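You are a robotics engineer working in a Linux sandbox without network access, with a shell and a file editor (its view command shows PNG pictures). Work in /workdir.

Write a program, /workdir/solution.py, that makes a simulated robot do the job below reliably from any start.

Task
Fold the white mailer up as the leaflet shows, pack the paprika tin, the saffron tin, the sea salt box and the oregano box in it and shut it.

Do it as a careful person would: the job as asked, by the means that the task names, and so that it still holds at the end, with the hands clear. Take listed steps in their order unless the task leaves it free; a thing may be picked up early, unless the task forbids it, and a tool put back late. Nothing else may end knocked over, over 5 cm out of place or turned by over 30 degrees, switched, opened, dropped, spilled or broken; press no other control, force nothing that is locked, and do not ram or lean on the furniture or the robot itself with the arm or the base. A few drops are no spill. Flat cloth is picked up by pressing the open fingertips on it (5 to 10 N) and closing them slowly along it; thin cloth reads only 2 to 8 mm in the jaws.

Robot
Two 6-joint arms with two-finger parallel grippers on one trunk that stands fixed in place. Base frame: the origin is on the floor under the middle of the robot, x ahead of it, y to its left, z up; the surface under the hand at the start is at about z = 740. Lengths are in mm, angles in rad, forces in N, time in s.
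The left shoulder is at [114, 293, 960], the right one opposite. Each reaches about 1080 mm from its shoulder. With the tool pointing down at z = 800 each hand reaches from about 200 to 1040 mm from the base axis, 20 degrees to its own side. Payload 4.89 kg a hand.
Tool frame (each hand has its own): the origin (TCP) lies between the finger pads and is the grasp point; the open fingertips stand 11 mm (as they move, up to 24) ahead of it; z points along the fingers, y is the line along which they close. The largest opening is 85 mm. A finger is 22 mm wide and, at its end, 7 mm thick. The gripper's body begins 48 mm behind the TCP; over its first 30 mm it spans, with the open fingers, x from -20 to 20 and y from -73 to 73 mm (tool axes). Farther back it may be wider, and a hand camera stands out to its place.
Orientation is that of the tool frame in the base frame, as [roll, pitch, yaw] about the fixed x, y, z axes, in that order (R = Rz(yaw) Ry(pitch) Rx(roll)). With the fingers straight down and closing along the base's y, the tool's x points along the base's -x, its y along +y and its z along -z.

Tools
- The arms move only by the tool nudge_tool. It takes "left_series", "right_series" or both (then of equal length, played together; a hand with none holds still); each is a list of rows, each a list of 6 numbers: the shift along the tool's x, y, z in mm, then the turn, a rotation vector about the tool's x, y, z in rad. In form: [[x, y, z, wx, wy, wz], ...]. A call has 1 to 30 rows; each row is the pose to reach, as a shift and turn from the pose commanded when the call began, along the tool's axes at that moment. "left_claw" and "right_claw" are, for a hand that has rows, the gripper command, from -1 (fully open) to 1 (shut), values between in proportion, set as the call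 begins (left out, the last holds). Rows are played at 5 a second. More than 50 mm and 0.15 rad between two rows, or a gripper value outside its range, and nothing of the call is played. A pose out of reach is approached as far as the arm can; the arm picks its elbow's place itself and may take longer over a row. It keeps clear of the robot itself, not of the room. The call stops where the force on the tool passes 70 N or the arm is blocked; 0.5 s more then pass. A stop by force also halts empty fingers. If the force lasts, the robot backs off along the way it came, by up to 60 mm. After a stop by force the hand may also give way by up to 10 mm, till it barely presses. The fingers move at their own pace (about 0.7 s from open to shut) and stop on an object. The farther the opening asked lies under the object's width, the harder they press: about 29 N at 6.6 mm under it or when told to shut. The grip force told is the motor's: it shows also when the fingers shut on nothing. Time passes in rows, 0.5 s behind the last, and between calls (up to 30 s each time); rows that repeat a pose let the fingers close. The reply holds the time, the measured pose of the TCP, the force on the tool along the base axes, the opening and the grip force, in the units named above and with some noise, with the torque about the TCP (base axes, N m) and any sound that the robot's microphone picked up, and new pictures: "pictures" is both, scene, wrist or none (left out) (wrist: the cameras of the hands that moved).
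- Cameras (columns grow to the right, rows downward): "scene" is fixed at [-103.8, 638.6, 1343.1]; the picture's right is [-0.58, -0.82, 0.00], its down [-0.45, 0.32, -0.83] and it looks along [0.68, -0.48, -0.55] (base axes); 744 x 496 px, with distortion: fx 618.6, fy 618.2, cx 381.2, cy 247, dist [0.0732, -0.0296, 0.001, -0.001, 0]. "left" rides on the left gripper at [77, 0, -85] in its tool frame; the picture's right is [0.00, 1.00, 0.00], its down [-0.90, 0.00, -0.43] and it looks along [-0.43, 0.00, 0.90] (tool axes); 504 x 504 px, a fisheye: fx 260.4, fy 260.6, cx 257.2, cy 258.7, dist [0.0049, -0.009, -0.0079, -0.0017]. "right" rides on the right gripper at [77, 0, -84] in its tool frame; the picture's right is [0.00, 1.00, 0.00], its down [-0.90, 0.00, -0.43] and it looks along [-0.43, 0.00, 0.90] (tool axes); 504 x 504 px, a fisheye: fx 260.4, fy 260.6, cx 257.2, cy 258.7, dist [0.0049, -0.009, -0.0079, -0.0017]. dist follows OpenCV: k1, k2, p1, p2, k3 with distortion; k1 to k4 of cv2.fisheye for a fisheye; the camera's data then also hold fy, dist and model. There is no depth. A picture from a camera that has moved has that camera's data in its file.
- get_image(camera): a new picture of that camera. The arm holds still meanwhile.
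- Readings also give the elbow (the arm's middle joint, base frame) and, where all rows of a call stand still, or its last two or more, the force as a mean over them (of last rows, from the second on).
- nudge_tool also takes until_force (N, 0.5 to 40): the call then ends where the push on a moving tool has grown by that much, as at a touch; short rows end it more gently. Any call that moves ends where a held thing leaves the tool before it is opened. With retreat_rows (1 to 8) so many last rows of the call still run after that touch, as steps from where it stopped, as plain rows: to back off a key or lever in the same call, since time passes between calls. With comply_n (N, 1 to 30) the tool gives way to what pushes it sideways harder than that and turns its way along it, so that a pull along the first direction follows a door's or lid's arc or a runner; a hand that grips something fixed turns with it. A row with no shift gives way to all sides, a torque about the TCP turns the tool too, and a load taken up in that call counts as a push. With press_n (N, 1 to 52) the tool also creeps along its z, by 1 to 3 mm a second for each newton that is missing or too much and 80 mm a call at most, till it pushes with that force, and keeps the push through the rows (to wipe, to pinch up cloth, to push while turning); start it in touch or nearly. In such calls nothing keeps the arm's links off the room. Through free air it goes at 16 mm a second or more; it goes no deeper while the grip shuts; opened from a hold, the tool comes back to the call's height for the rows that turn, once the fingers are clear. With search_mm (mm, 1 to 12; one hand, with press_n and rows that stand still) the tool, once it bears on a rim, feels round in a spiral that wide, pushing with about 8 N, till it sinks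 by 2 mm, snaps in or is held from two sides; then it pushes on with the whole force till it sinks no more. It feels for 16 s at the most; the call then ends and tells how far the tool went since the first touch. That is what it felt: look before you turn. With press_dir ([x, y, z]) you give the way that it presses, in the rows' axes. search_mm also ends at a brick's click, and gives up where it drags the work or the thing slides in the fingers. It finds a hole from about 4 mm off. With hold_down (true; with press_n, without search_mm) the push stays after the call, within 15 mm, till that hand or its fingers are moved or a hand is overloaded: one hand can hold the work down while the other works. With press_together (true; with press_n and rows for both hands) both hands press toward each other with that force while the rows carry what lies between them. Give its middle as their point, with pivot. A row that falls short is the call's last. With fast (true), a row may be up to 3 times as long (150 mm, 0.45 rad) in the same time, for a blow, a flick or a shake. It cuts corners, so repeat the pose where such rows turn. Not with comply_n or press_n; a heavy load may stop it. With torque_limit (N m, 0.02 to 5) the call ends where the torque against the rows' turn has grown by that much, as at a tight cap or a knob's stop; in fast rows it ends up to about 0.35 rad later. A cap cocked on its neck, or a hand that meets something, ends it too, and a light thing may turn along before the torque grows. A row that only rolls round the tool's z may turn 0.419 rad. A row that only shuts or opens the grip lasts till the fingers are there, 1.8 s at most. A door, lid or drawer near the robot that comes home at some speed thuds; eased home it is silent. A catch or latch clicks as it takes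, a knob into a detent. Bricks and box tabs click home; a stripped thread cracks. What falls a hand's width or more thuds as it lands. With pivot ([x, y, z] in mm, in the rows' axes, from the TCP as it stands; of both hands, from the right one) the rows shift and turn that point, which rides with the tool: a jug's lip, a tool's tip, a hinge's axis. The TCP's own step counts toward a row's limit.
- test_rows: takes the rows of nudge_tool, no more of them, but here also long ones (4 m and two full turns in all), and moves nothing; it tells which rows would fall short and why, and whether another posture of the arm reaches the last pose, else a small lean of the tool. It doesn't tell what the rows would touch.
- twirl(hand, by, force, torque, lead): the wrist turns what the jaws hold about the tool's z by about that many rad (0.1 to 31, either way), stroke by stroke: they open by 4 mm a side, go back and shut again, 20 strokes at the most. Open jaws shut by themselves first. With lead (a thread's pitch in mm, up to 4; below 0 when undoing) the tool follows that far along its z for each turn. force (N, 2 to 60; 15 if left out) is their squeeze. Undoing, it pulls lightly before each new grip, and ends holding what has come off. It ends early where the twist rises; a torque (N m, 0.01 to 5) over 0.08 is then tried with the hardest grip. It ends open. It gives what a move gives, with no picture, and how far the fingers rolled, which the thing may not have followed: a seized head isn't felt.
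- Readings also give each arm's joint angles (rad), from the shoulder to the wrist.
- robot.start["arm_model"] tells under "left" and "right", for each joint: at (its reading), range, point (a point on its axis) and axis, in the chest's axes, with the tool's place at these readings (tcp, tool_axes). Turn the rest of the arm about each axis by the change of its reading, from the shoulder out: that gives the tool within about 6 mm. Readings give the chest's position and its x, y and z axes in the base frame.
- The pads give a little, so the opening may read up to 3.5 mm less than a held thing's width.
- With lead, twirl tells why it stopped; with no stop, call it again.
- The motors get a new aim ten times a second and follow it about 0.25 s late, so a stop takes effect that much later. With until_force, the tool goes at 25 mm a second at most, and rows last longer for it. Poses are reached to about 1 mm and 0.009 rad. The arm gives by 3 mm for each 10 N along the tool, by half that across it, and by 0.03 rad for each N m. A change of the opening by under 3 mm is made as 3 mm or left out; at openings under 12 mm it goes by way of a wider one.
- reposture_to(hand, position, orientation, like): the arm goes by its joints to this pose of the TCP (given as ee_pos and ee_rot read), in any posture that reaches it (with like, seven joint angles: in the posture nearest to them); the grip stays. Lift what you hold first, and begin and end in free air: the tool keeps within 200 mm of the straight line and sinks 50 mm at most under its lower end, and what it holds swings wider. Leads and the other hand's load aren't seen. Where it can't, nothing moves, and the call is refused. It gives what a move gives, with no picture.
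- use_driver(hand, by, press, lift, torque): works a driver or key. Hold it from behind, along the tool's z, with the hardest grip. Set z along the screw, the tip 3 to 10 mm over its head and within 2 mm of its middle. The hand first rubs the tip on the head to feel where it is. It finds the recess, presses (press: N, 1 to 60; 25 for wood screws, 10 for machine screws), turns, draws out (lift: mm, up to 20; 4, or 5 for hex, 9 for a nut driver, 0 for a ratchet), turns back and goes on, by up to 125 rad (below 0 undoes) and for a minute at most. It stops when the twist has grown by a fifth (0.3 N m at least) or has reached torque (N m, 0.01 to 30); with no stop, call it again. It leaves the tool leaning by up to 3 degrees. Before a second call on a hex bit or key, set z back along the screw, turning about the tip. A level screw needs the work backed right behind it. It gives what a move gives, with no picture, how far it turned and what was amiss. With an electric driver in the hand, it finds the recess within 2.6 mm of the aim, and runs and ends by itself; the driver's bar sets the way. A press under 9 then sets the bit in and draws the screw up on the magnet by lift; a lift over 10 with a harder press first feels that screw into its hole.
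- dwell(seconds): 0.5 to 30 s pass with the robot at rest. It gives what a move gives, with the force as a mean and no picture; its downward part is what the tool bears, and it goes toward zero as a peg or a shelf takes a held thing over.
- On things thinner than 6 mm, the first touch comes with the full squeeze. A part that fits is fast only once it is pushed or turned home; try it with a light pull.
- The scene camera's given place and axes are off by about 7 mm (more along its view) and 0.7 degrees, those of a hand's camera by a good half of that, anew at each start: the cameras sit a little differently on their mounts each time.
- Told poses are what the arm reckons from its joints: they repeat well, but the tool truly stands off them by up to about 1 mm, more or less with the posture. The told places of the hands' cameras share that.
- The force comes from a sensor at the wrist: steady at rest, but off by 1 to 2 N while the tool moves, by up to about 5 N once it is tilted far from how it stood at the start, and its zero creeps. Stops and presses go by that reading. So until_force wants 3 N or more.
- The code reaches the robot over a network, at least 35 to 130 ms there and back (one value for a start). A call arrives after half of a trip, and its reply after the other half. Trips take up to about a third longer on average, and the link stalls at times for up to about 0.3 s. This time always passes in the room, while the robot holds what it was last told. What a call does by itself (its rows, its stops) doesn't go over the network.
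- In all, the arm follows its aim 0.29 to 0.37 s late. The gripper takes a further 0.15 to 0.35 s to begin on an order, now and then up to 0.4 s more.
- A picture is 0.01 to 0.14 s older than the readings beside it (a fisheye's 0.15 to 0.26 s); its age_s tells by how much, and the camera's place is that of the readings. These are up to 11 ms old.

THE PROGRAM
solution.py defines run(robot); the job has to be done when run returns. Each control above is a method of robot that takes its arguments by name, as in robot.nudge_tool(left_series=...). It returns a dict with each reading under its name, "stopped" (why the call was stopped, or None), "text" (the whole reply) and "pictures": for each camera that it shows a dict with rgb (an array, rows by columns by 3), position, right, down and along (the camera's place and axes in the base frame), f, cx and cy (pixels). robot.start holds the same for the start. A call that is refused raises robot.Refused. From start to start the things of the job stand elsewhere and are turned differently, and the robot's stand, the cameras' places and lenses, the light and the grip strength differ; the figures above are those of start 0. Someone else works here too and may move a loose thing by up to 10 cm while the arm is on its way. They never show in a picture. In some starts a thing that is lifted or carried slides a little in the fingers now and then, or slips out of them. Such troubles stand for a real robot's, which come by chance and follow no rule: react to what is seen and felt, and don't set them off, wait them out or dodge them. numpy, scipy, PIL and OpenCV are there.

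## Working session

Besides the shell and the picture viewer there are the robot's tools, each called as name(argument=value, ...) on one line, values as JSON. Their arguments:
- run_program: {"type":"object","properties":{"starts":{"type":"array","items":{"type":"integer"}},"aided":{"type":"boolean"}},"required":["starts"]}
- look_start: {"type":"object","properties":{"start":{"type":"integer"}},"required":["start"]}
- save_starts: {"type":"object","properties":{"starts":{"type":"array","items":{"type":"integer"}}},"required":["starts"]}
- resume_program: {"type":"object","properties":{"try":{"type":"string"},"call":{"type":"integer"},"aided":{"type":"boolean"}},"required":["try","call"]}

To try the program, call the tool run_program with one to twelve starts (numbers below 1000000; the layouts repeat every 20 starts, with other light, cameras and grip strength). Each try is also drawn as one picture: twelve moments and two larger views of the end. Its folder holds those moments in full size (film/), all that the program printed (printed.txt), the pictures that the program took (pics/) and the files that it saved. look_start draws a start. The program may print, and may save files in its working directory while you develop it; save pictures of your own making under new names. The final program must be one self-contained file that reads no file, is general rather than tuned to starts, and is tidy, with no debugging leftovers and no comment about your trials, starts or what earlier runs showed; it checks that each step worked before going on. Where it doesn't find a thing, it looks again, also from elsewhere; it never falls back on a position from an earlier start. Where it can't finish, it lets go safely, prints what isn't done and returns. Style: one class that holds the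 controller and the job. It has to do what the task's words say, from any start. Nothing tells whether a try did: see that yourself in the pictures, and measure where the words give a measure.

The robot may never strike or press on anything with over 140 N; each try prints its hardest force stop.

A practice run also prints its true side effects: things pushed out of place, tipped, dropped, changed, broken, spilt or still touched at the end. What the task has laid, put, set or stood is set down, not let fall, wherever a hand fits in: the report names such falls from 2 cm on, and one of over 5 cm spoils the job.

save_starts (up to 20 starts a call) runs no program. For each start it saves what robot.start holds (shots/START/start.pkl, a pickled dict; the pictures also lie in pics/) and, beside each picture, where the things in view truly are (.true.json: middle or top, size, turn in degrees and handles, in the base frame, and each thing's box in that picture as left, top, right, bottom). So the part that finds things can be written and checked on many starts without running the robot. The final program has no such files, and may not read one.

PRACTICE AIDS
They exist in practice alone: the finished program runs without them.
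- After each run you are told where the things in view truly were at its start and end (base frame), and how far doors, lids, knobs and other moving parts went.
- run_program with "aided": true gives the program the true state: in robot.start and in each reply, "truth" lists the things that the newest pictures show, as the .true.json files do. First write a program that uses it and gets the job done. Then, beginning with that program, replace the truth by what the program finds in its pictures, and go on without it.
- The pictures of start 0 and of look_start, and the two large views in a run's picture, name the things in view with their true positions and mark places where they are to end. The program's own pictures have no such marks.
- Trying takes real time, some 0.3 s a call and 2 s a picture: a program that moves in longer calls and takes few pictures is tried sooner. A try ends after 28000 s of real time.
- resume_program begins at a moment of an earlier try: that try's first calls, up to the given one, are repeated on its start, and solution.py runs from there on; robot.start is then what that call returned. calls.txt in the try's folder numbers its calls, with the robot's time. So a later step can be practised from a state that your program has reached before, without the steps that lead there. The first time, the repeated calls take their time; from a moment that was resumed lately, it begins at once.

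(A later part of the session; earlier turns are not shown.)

View /workdir/v/scenes1.png

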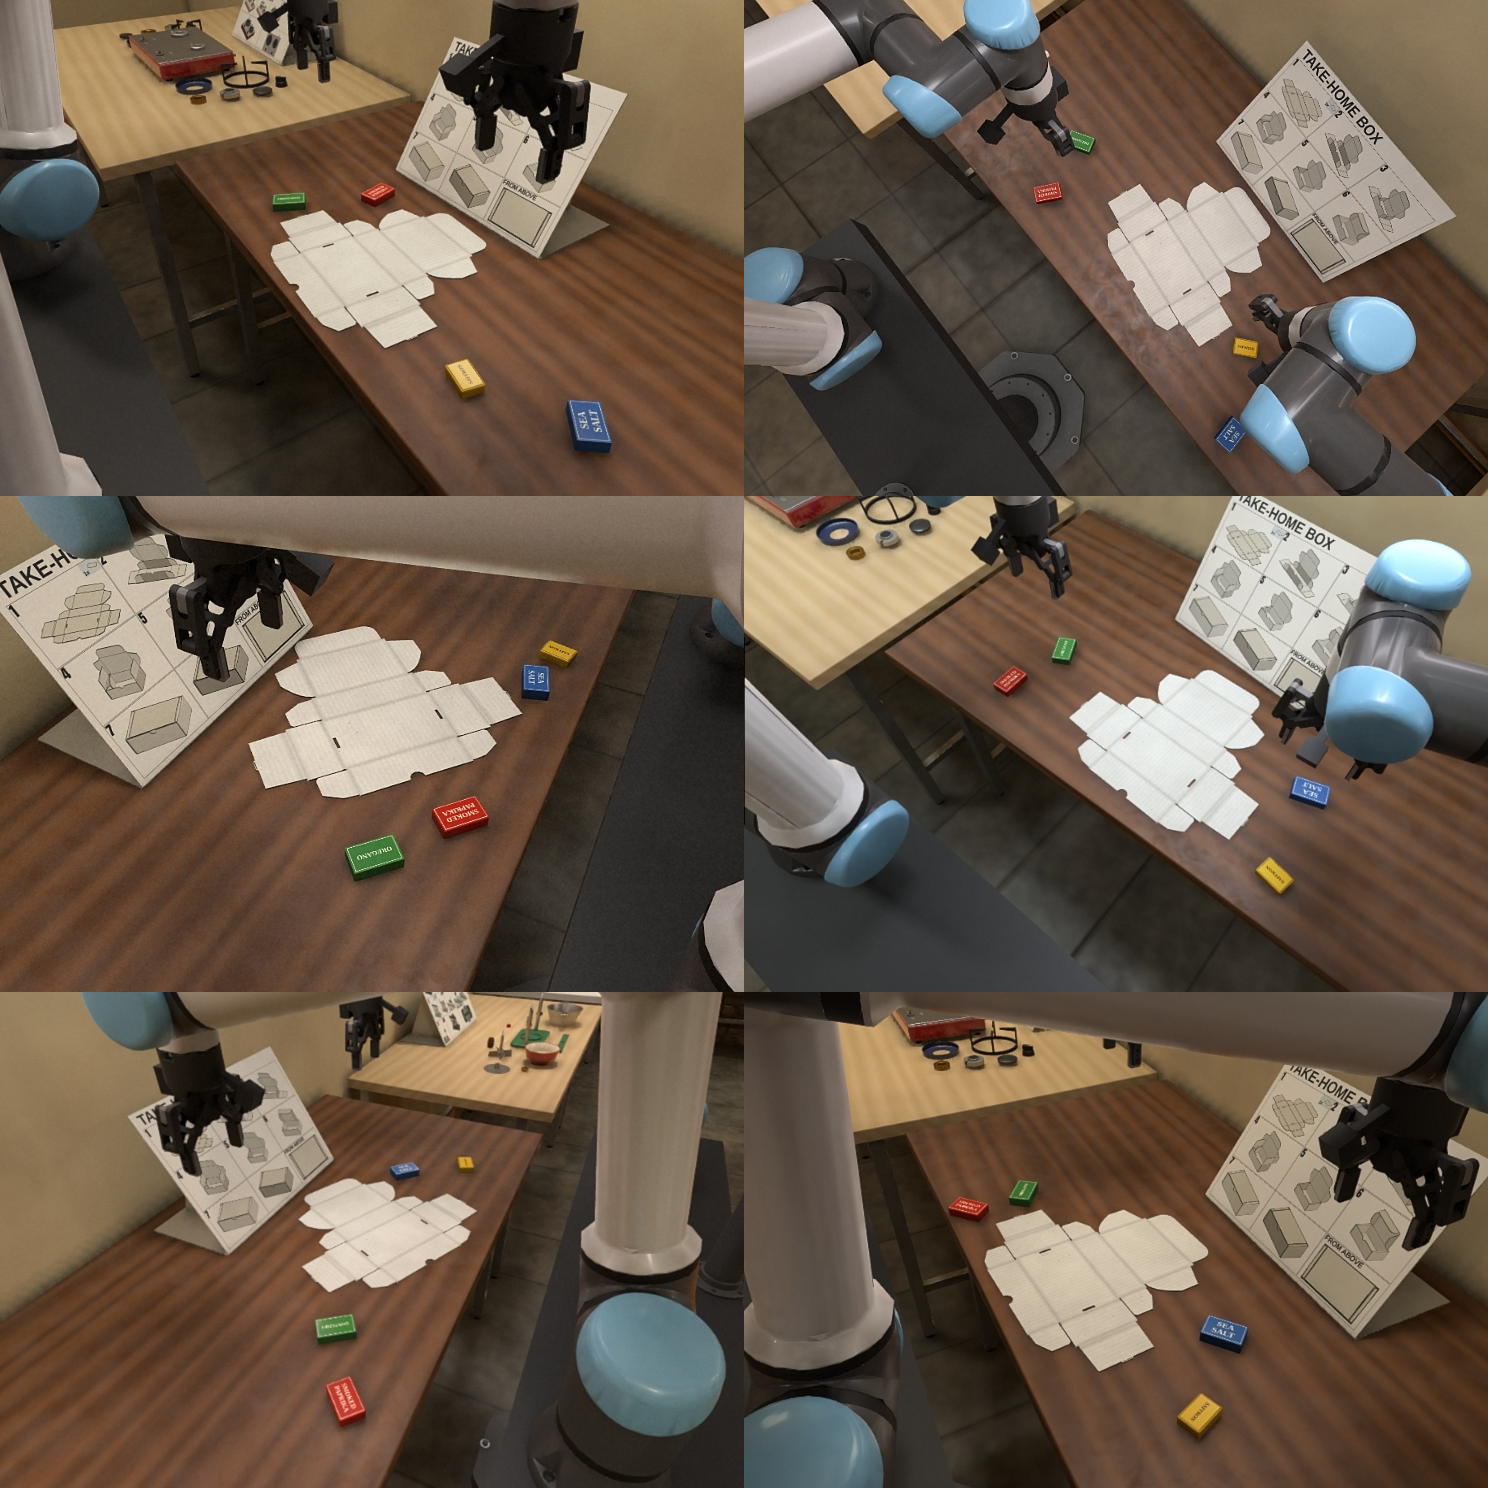

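```bash
cd /workdir; cat > solution.py <<'EOF'
import numpy as np, cv2, os, sys
from scipy.spatial.transform import Rotation as Rot

def frame(z, y):
    z=np.array(z,float); z/=np.linalg.norm(z); y=np.array(y,float); y-=z*(y@z); y/=np.linalg.norm(y)
    return np.column_stack([np.cross(y,z),y,z])
class J:
    def __init__(s, robot):
        s.r=robot; s.last=robot.start
        s.P={h:np.array(robot.start[h+'_ee_pos'],float) for h in('left','right')}
        s.R={h:Rot.from_euler('xyz',robot.start[h+'_ee_rot']).as_matrix() for h in('left','right')}
    def go(s,h,p,R,claw=None,**kw):
        p=np.array(p,float); d=s.R[h].T@(p-s.P[h]); w=Rot.from_matrix(s.R[h].T@R).as_rotvec()
        n=int(max(np.linalg.norm(d)/35,np.linalg.norm(w)/0.12))+1
        rows=[list(np.r_[d,w]*(i+1)/n) for i in range(n)]
        a={h+'_series':rows+[rows[-1]]*2}
        if claw is not None: a[h+'_claw']=claw
        s.last=s.r.nudge_tool(**a,**kw); s.P[h]=p; s.R[h]=R
        print(s.last['text']); return s.last
def run(robot):
    print(os.getcwd(), sys.version, os.listdir('.'), dir(robot))
    j=J(robot)
    D=frame([0,0,-1],[0,1,0])
    j.go('left',[478,451,1000],D,claw=1)
    # camera flipped so that it sits on the far side
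    for y in (110,):
        j.go('right',[560,y,960],D,claw=-1,pictures='both')
    t=np.radians(30)
    Rl=frame([np.sin(t),0,-np.cos(t)],[0,1,0])
    for y,z in ((0,960),(100,960),(200,960)):
        j.go('right',[680,y,z],Rl,pictures='wrist')
    t=np.radians(-25)
    Rl=frame([np.sin(t),0,-np.cos(t)],[0,1,0])
    for x,y,z in ((520,100,930),(480,200,820),(450,0,820),(620,100,820)):
        j.go('right',[x,y,z],Rl,pictures='wrist')
EOF
```

```text
(no output)
```

run_program(starts=[0], aided=true)

```text
start 0: the program ran to its end; ended at 19 s after 9 calls; force stops 0; side effects: none; picture: runs/002_start0/film.png
truly, at the start (base frame, mm): white mailer middle [468.0, 108.0, 741.0], turned -96.0 degrees; paprika tin middle [585.0, 433.0, 749.0], turned -142.0 degrees; white mailer inside top [472.0, 107.0, 743.0], turned -96.0 degrees; saffron tin middle [560.0, -94.0, 748.0], turned -84.0 degrees; sea salt box middle [543.0, -170.0, 749.0], turned 179.0 degrees; oregano box middle [397.0, 443.0, 749.0], turned 154.0 degrees; white mailer left inner wall middle [488.0, 281.0, 741.0], turned to -0.0 degrees (shut 90.0, open 0.0); white mailer left wall top middle [484.0, 252.0, 741.0], turned to -0.0 degrees (shut 90.0, open 0.0); white mailer right back ear middle [532.0, -7.0, 741.0], turned to 0.0 degrees (shut 90.0, open 0.0); white mailer right lid wing middle [612.0, -5.0, 741.0], turned to 0.0 degrees (shut 90.0, open 0.0); white mailer left outer wall middle [481.0, 222.0, 741.0], turned to -0.0 degrees (shut 90.0, open 0.0); white mailer left front ear middle [404.0, 223.0, 741.0], turned to -0.0 degrees (shut 90.0, open 0.0); white mailer right outer wall middle [455.0, -6.0, 741.0], turned to -0.0 degrees (shut 90.0, open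 0.0); white mailer right wall top middle [452.0, -36.0, 741.0], turned to -0.0 degrees (shut 90.0, open 0.0); white mailer right inner wall middle [449.0, -65.0, 741.0], turned to -0.0 degrees (shut 90.0, open 0.0); white mailer back wall middle [546.0, 99.0, 741.0], turned to -0.0 degrees (shut 90.0, open 0.0)
truly, at the end (base frame, mm): white mailer middle [468.0, 108.0, 741.0], turned -96.0 degrees; paprika tin middle [585.0, 433.0, 749.0], turned -142.0 degrees; white mailer inside top [472.0, 107.0, 743.0], turned -96.0 degrees; saffron tin middle [560.0, -94.0, 748.0], turned -84.0 degrees; sea salt box middle [543.0, -170.0, 749.0], turned 179.0 degrees; oregano box middle [397.0, 443.0, 749.0], turned 154.0 degrees; white mailer lid middle [622.0, 91.0, 741.0], turned to -0.0 degrees (shut 90.0, open 0.0); white mailer back wall middle [546.0, 99.0, 741.0], turned to -0.0 degrees (shut 90.0, open 0.0); white mailer tuck flap middle [694.0, 82.0, 741.0], turned to -0.0 degrees (shut 90.0, open 0.0); white mailer left lid wing middle [633.0, 186.0, 741.0], turned to 0.0 degrees (shut 90.0, open 0.0); white mailer right lid wing middle [612.0, -5.0, 741.0], turned to 0.0 degrees (shut 90.0, open 0.0); white mailer left back ear middle [556.0, 206.0, 741.0], turned to 0.0 degrees (shut 90.0, open 0.0); white mailer right back ear middle [532.0, -7.0, 741.0], turned to 0.0 degrees (shut 90.0, open 0.0); mailer leaflet middle [815.0, 172.0, 873.0], turned -84.0 degrees; white mailer left outer wall middle [481.0, 222.0, 741.0], turned to -0.0 degrees (shut 90.0, open 0.0); white mailer right outer wall middle [455.0, -6.0, 741.0], turned to -0.0 degrees (shut 90.0, open 0.0)
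truly, parts that move: white mailer left inner wall turns from 90 (shut) to 0 (open) degrees: -0 at the start, -0 to -0 on the way, -0 at the end; white mailer left wall top turns from 90 (shut) to 0 (open) degrees: -0 at the start, -0 to -0 on the way, -0 at the end; white mailer right back ear turns from 90 (shut) to 0 (open) degrees: 0 at the start, 0 to 0 on the way, 0 at the end; white mailer right lid wing turns from 90 (shut) to 0 (open) degrees: 0 at the start, 0 to 0 on the way, 0 at the end; white mailer left outer wall turns from 90 (shut) to 0 (open) degrees: -0 at the start, -0 to -0 on the way, -0 at the end; white mailer left front ear turns from 90 (shut) to 0 (open) degrees: -0 at the start, -0 to -0 on the way, -0 at the end; white mailer right outer wall turns from 90 (shut) to 0 (open) degrees: -0 at the start, -0 to -0 on the way, -0 at the end; white mailer right wall top turns from 90 (shut) to 0 (open) degrees: -0 at the start, -0 to -0 on the way, -0 at the end
est axes: [[1.0, 0.0, 0.0], [0.0, 1.0, 0.0], [0.0, 0.0, 1.0]]
time_s: 14.4
left_ee_pos: [477.9, 451.0, 999.8]
left_ee_rot: [3.142, 0.0, -3.14]
left_force: [0.0, -0.1, 0.8]
left_mean force: [0.03, -0.23, 0.53]
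left_wrist_torque: [0.01, -0.01, 0.0]
left_width: 0.0
left_grip_force: 23.3
left_joint angles: [-0.4, -0.166, 0.0, 2.094, 1.929, 1.571, -0.398]
left_elbow: [-2.1, 386.0, 1378.8]
right_ee_pos: [479.7, 200.1, 820.0]
right_ee_rot: [3.138, -0.435, -3.14]
right_force: [0.8, 0.3, -1.3]
right_mean force: [0.73, 0.64, -1.46]
right_wrist_torque: [-0.08, 0.12, 0.0]
right_width: 85.1
right_grip_force: 0.0
right_joint angles: [0.705, 0.925, 0.0, 1.019, 1.606, 1.292, 0.656]
right_elbow: [314.0, -194.9, 1216.2]
right joints allow a turn about the tool's z of: [2.269, -3.665]
chest position: [0.1, 0.0, 960.0]
chest axes: [[1.0, 0.0, 0.0], [0.0, 1.0, 0.0], [0.0, 0.0, 1.0]]
time_s: 16.7
left_ee_pos: [477.9, 450.8, 999.9]
left_ee_rot: [3.142, 0.0, -3.14]
left_force: [0.9, 0.2, 0.4]
left_mean force: [0.76, 0.19, 0.35]
left_wrist_torque: [-0.03, 0.14, 0.0]
left_width: 0.0
left_grip_force: 23.2
left_joint angles: [-0.4, -0.166, 0.0, 2.094, 1.929, 1.571, -0.398]
left_elbow: [-2.1, 386.0, 1378.8]
right_ee_pos: [449.7, -0.1, 820.3]
right_ee_rot: [3.138, -0.435, -3.14]
right_force: [0.8, 0.3, -0.9]
right_mean force: [0.58, -0.17, -0.98]
right_wrist_torque: [-0.08, 0.1, 0.03]
right_width: 85.1
right_grip_force: 0.0
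right_joint angles: [0.497, 0.571, 0.0, 1.66, 1.845, 1.367, 0.456]
right_elbow: [257.8, -304.0, 1318.1]
right joints allow a turn about the tool's z of: [2.618, -3.491]
chest position: [0.1, -0.1, 960.0]
chest axes: [[1.0, 0.0, 0.0], [0.0, 1.0, 0.0], [0.0, 0.0, 1.0]]
time_s: 18.9
left_ee_pos: [477.9, 451.0, 999.8]
left_ee_rot: [3.142, 0.0, -3.14]
left_force: [0.6, -0.5, 0.2]
left_mean force: [0.49, -0.48, 0.11]
left_wrist_torque: [0.07, 0.09, 0.01]
left_width: 0.0
left_grip_force: 23.6
left_joint angles: [-0.4, -0.166, 0.0, 2.094, 1.929, 1.571, -0.398]
left_elbow: [-2.1, 386.0, 1378.8]
right_ee_pos: [620.0, 99.8, 820.0]
right_ee_rot: [3.138, -0.435, -3.14]
right_force: [0.5, 0.6, -1.1]
right_mean force: [0.97, 0.53, -0.59]
right_wrist_torque: [-0.13, 0.08, 0.02]
right_width: 85.1
right_grip_force: 0.1
right_joint angles: [0.504, 1.014, 0.0, 0.834, 1.463, 1.363, 0.464]
right_elbow: [372.1, -238.9, 1185.0]
right joints allow a turn about the tool's z of: [2.443, -3.491]
chest position: [0.1, -0.1, 960.0]
chest axes: [[1.0, 0.0, 0.0], [0.0, 1.0, 0.0], [0.0, 0.0, 1.0]]
```

```bash
cd /workdir; ls -R runs | head -70; head -c 1500 runs/002_start0/printed.txt; cat runs/002_start0/calls.txt | cut -c1-200
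```

```text
runs:
002_start0

runs/002_start0:
calls.txt
film
film.png
pics
printed.txt
solution.py

runs/002_start0/film:
00_0s.png
01_0s.png
02_4s.png
03_4s.png
04_4s.png
05_10s.png
06_10s.png
07_17s.png
08_17s.png
09_17s.png
10_19s.png
11_19s.png

runs/002_start0/pics:
000_left.json
000_left.png
000_right.json
000_right.png
000_scene.json
000_scene.png
002_right.json
002_right.png
002_scene.json
002_scene.png
003_right.json
003_right.png
004_right.json
004_right.png
005_right.json
005_right.png
007_right.json
007_right.png
008_right.json
008_right.png
009_right.json
009_right.png
011_right.json
011_right.png
/workdir/runs/002_start0 3.13.15 (main, Aug  5 2026, 12:25:43) [GCC 15.3.0] ['.link', 'solution.py', 'printed.txt', 'pics'] ['Refused', '__class__', '__delattr__', '__dict__', '__dir__', '__doc__', '__eq__', '__firstlineno__', '__format__', '__ge__', '__getattr__', '__getattribute__', '__getstate__', '__gt__', '__hash__', '__init__', '__init_subclass__', '__le__', '__lt__', '__module__', '__ne__', '__new__', '__reduce__', '__reduce_ex__', '__repr__', '__setattr__', '__sizeof__', '__static_attributes__', '__str__', '__subclasshook__', '__weakref__', '_answer', '_n', 'start']
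time_s: 1.9
left_ee_pos: [478.1, 450.7, 999.8]
left_ee_rot: [3.142, 0.0, -3.14]
left_force: [0.7, -0.3, 0.2]
left_mean force: [0.62, 0.05, 0.12]
left_wrist_torque: [0.03, 0.1, 0.0]
left_width: 0.0
left_grip_force: 23.5
left_joint angles: [-0.4, -0.166, 0.0, 2.094, 1.929, 1.571, -0.398]
left_elbow: [-2.1, 386.0, 1378.8]
right_ee_pos: [559.9, -22.4, 1076.0]
right_ee_rot: [3.141, 0.0, -3.142]
right_force: [-0.1, 0.2, 0.0]
right_mean force: [-0.01, 0.01, -0.01]
right_wrist_torque: [-0.02, -0.01, 0.0]
right_width: 85.1
right_grip_force: 0.1
right_joint angles: [0.461, 0.323, 0.0, 1.363, 1.688, 1.571, 0.459]
right_elbow: [178.1, -353.7, 1363.0]
left joints allow a turn about the tool's z of: [2.618, -3.316]
chest position: [0.1, -0.1, 960.0]
chest axes: [[1.0, 0.0, 0.0], [0.0, 1.0, 0.0], [0.0, 0.0, 1.0]]
time_s: 4.2
left_ee_pos: [478.1, 450.7, 999.8]
left_ee_rot: [3.142, 0.0, -3.14]
left_force: [1.0, -0.2, 0.5]
1 1.9 s nudge_tool
2 4.2 s nudge_tool
3 6.2 s nudge_tool
4 7.9 s nudge_tool
5 9.6 s nudge_tool
6 12.3 s nudge_tool
7 14.4 s nudge_tool
8 16.7 s nudge_tool
9 18.9 s nudge_tool
```

```bash
cd /workdir; cat > mont.py <<'EOF'
import sys,cv2,numpy as np,glob,os
# usage: mont.py out cols scale files...
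out,cols,sc=sys.argv[1],int(sys.argv[2]),float(sys.argv[3]); fs=sys.argv[4:]
ims=[]
for f in fs:
    im=cv2.imread(f); im=cv2.resize(im,None,fx=sc,fy=sc,interpolation=cv2.INTER_CUBIC if sc>1 else cv2.INTER_AREA)
    cv2.putText(im,os.path.basename(f),(3,14),0,0.45,(0,255,255),1); ims.append(im)
H=max(i.shape[0] for i in ims);W=max(i.shape[1] for i in ims)
rows=(len(ims)+cols-1)//cols
M=np.zeros((rows*H,cols*W,3),np.uint8)
for k,i in enumerate(ims): M[k//cols*H:k//cols*H+i.shape[0],k%cols*W:k%cols*W+i.shape[1]]=i
cv2.imwrite(out,M)
EOF
cd runs/002_start0/pics; python3 ../../../mont.py ../../../v/a.png 2 1.6 003_right.png 004_right.png 005_right.png 007_right.png;python3 ../../../mont.py ../../../v/b.png 2 1.6 008_right.png 009_right.png 011_right.png 002_right.png
```

```text
(no output)
```

View /workdir/v/a.png

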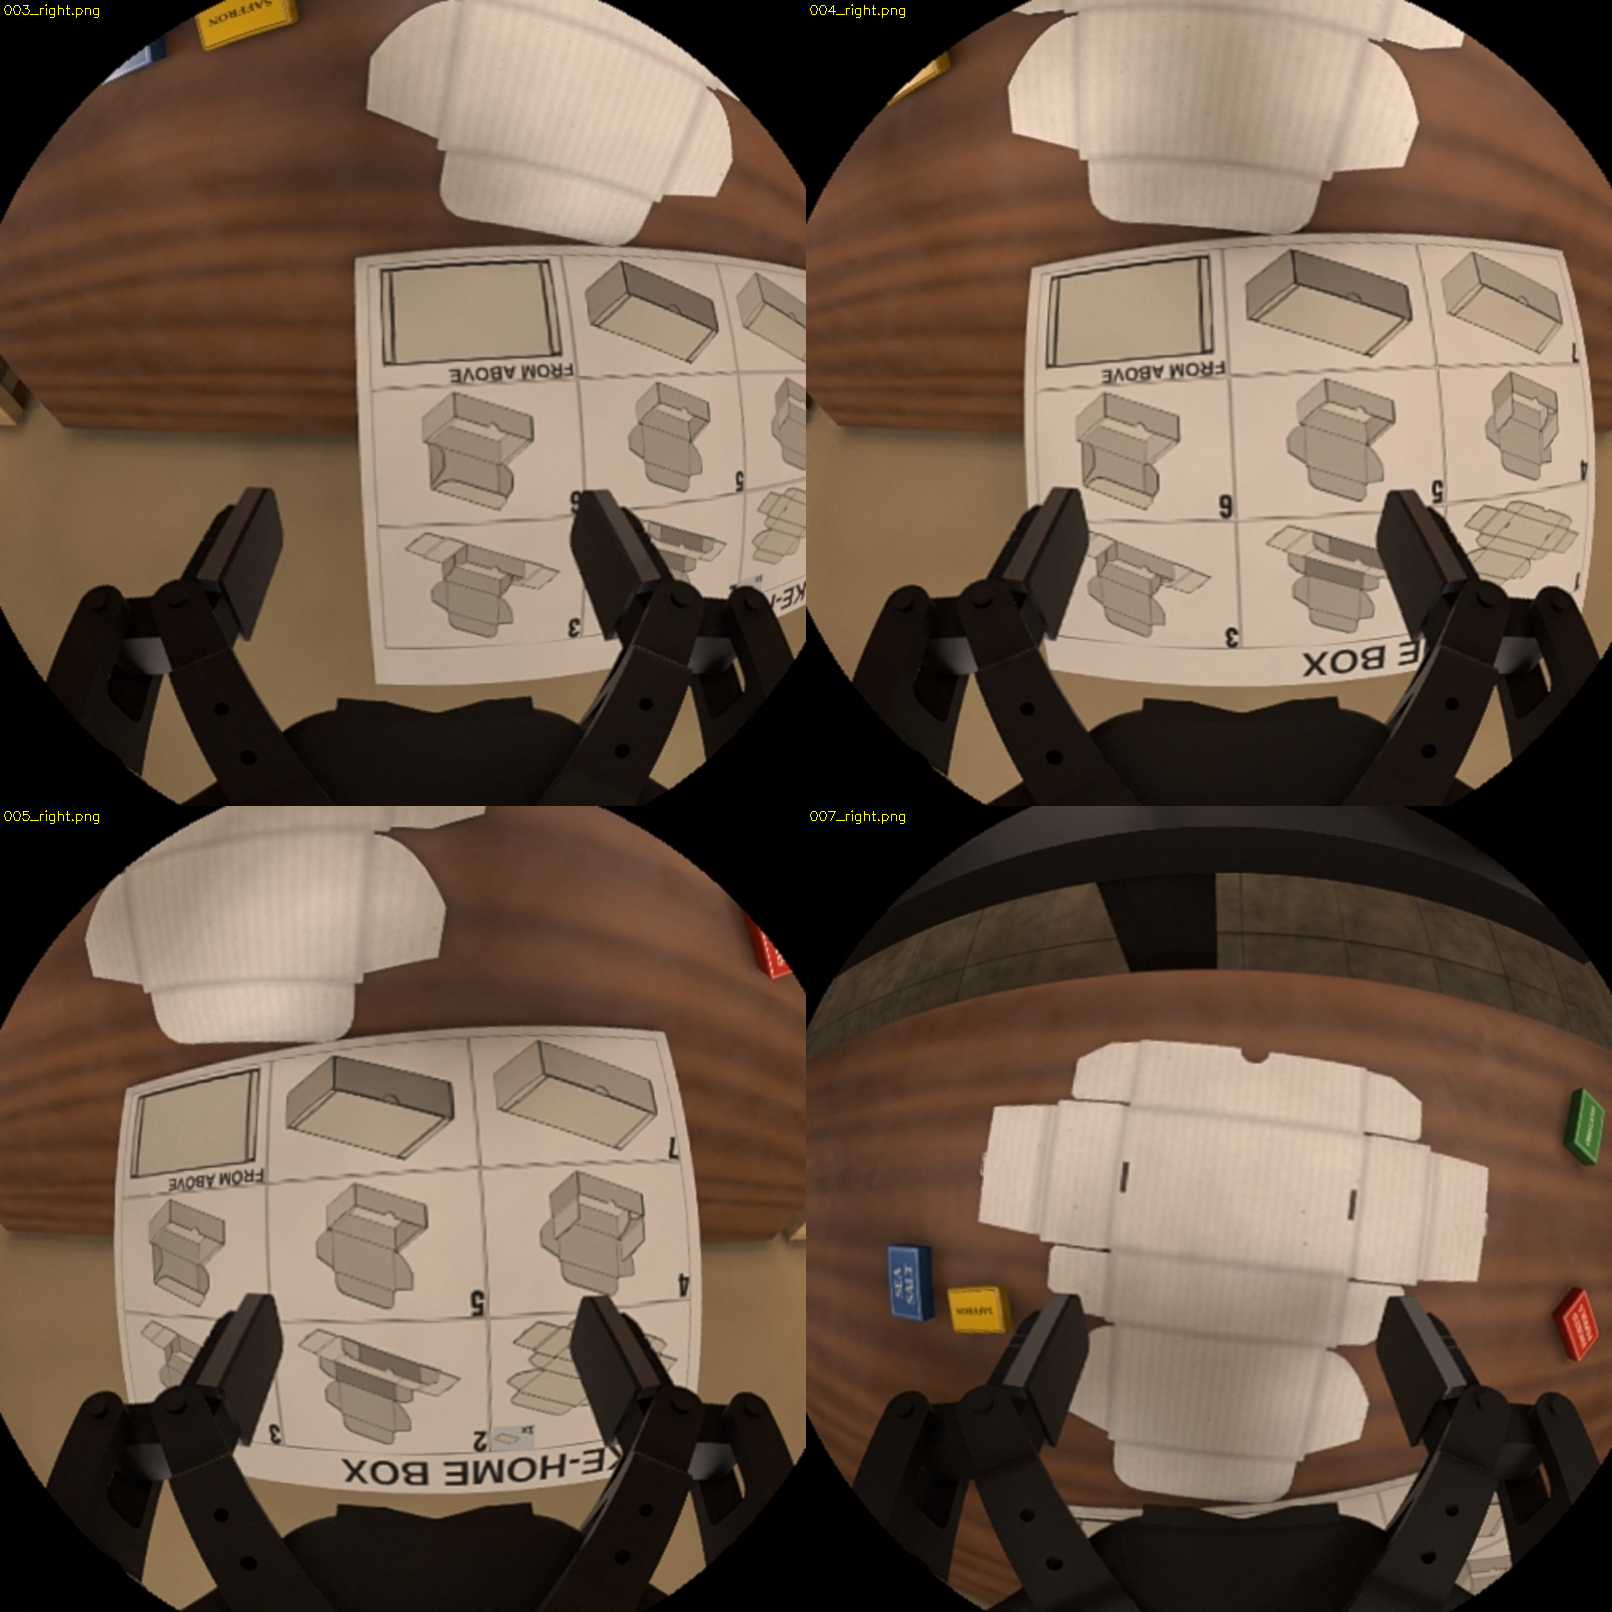

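View /workdir/v/b.png

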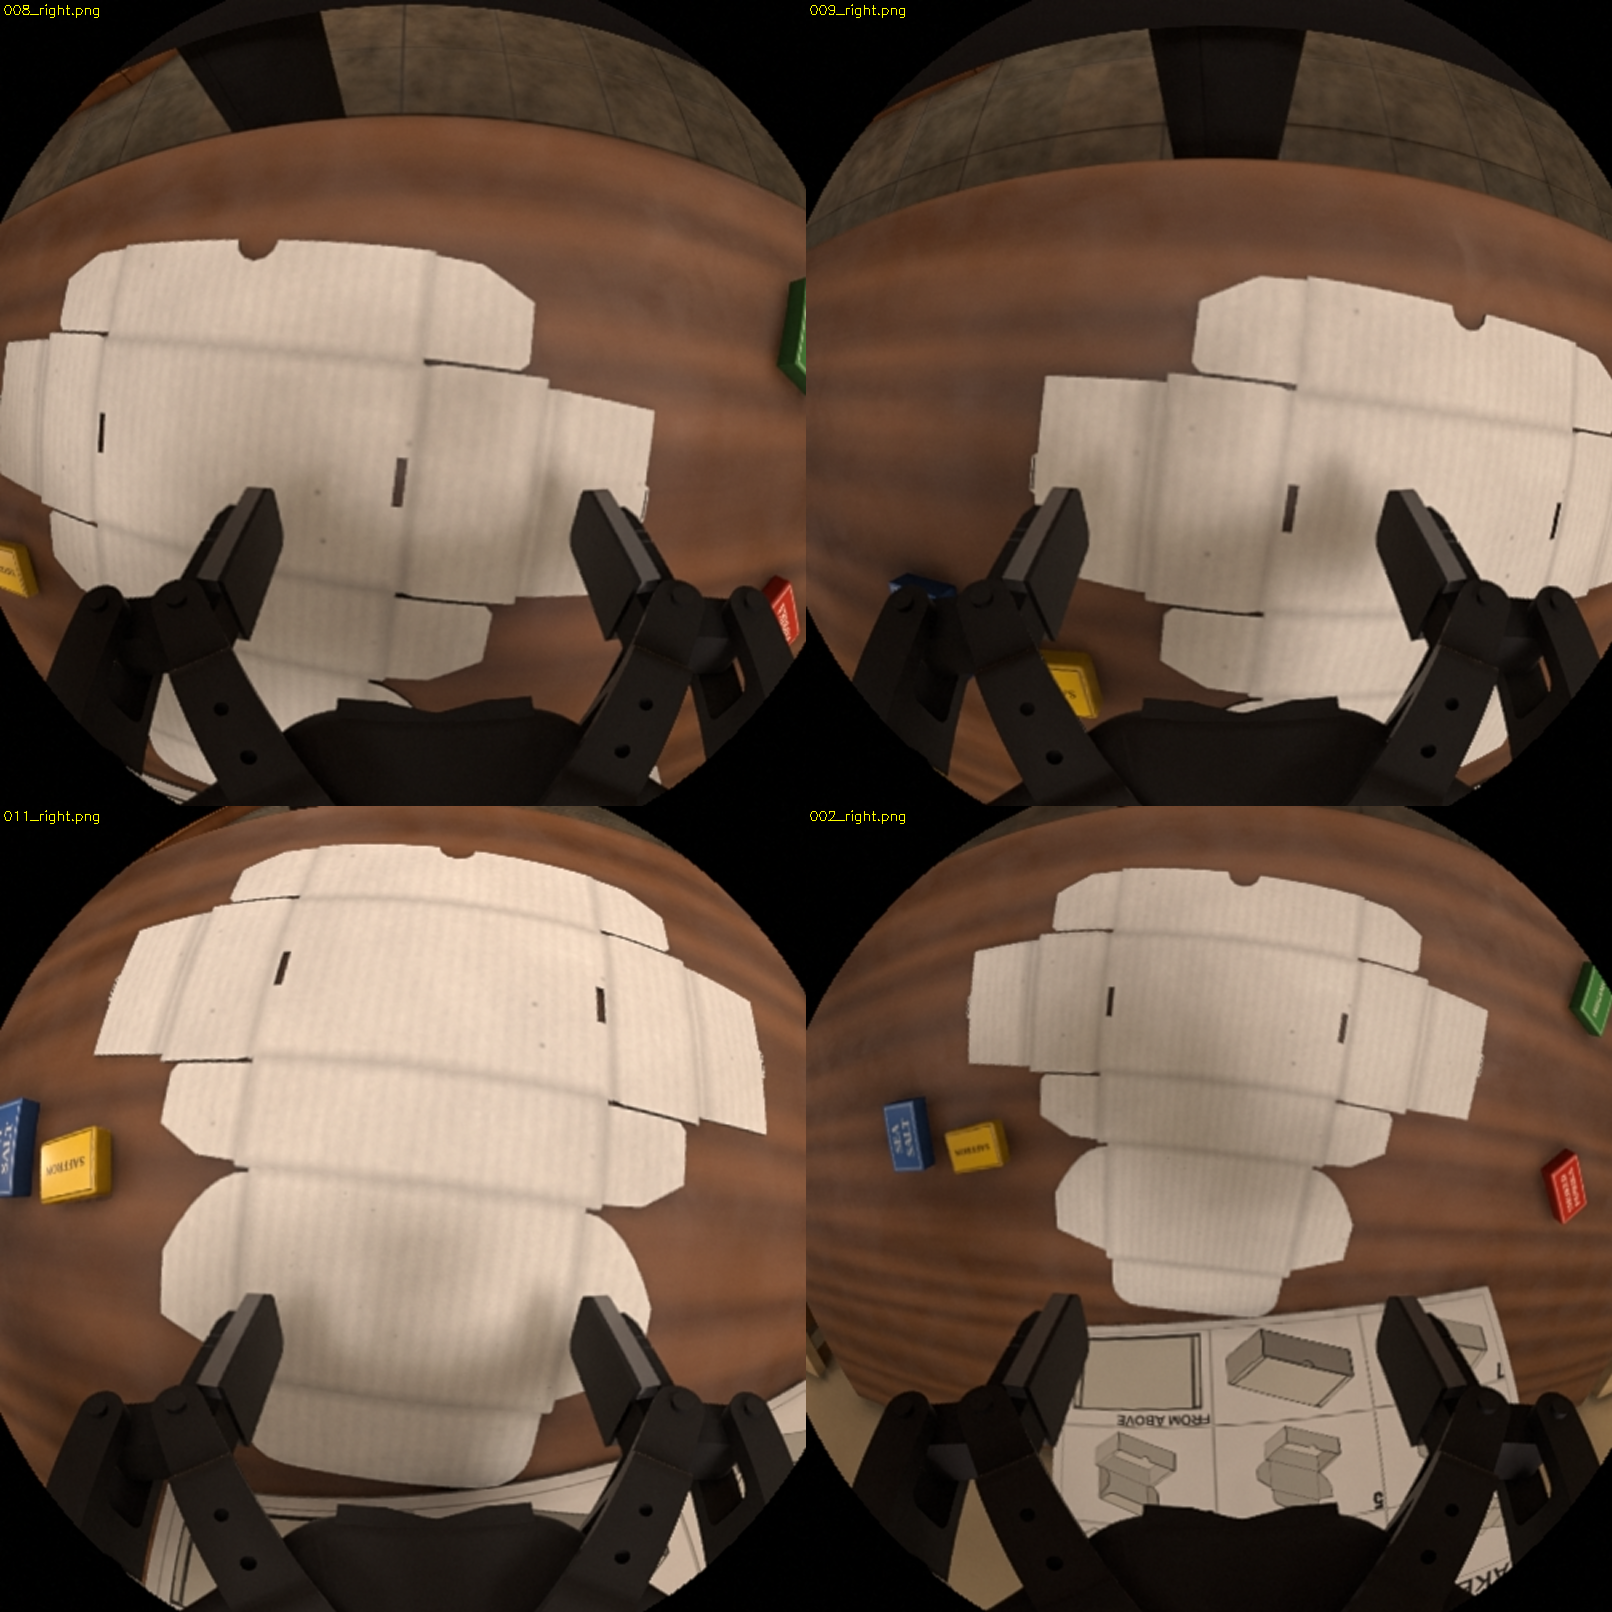

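```bash
cd /workdir; cat > cam.py <<'EOF'
import json,cv2,numpy as np
def load(path):
    c=json.load(open(path[:-4]+'.json')); c={k:(np.array(v) if isinstance(v,list) else v) for k,v in c.items()}
    c['rgb']=cv2.imread(path)[:,:,::-1].copy(); return c
def project(c,P):
    P=np.asarray(P,float); d=P-c['position']
    x,y,z=d@c['right'],d@c['down'],d@c['along']; k=c['dist']
    if c['model']=='fisheye':
        r=np.hypot(x,y)+1e-9; t=np.arctan2(r,z); t2=t*t
        s=t*(1+t2*(k[0]+t2*(k[1]+t2*(k[2]+t2*k[3]))))/r
        s=np.where(t<1.25,s,1e3)
        a,b=x*s,y*s
    else:
        x,y=x/z,y/z; r2=x*x+y*y; s=1+r2*(k[0]+r2*(k[1]+r2*k[4]))
        a=x*s+2*k[2]*x*y+k[3]*(r2+2*x*x); b=y*s+k[2]*(r2+2*y*y)+2*k[3]*x*y
    return np.stack([c['cx']+c['f']*a,c['cy']+c['fy']*b],-1)
def plane(c,o,eu,ev,ur,vr,res):
    U,V=np.meshgrid(np.arange(ur[0],ur[1],res),np.arange(vr[1],vr[0],-res))
    P=np.array(o)+U[...,None]*np.array(eu)+V[...,None]*np.array(ev)
    uv=project(c,P).astype(np.float32)
    return cv2.remap(c['rgb'],uv[...,0],uv[...,1],cv2.INTER_CUBIC)
EOF
python3 -c "
from cam import *
a=np.radians(-84); eu=np.array([np.cos(a),np.sin(a),0]); n=np.array([-np.sin(a),np.cos(a),0])
ev=n*0.47+np.array([0,0,0.88])
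o=np.array([815,172,873])-n*25
ims=[plane(load(f'runs/002_start0/pics/00{i}_right.png'),o,eu,ev,(-240,240),(-170,170),0.4) for i in (4,5)]
cv2.imwrite('v/a.png',np.vstack(ims)[:,:,::-1])
a=np.radians(-96); eu=np.array([np.cos(a),np.sin(a),0]); ev=np.array([-np.sin(a),np.cos(a),0])
im=plane(load('runs/002_start0/pics/007_right.png'),[468,108,742],eu,ev,(-220,220),(-120,270),0.3).copy()
for u in range(-220,220,20): cv2.line(im,(int((u+220)/.3),0),(int((u+220)/.3),15),(0,255,255),1); cv2.putText(im,str(u),(int((u+220)/.3),28),0,0.4,(0,255,255))
for v in range(-120,270,20): cv2.line(im,(0,int((270-v)/.3)),(15,int((270-v)/.3)),(0,255,255),1); cv2.putText(im,str(v),(18,int((270-v)/.3)),0,0.4,(0,255,255))
cv2.imwrite('v/b.png',im[:,:,::-1])
"
```

```text
(no output)
```

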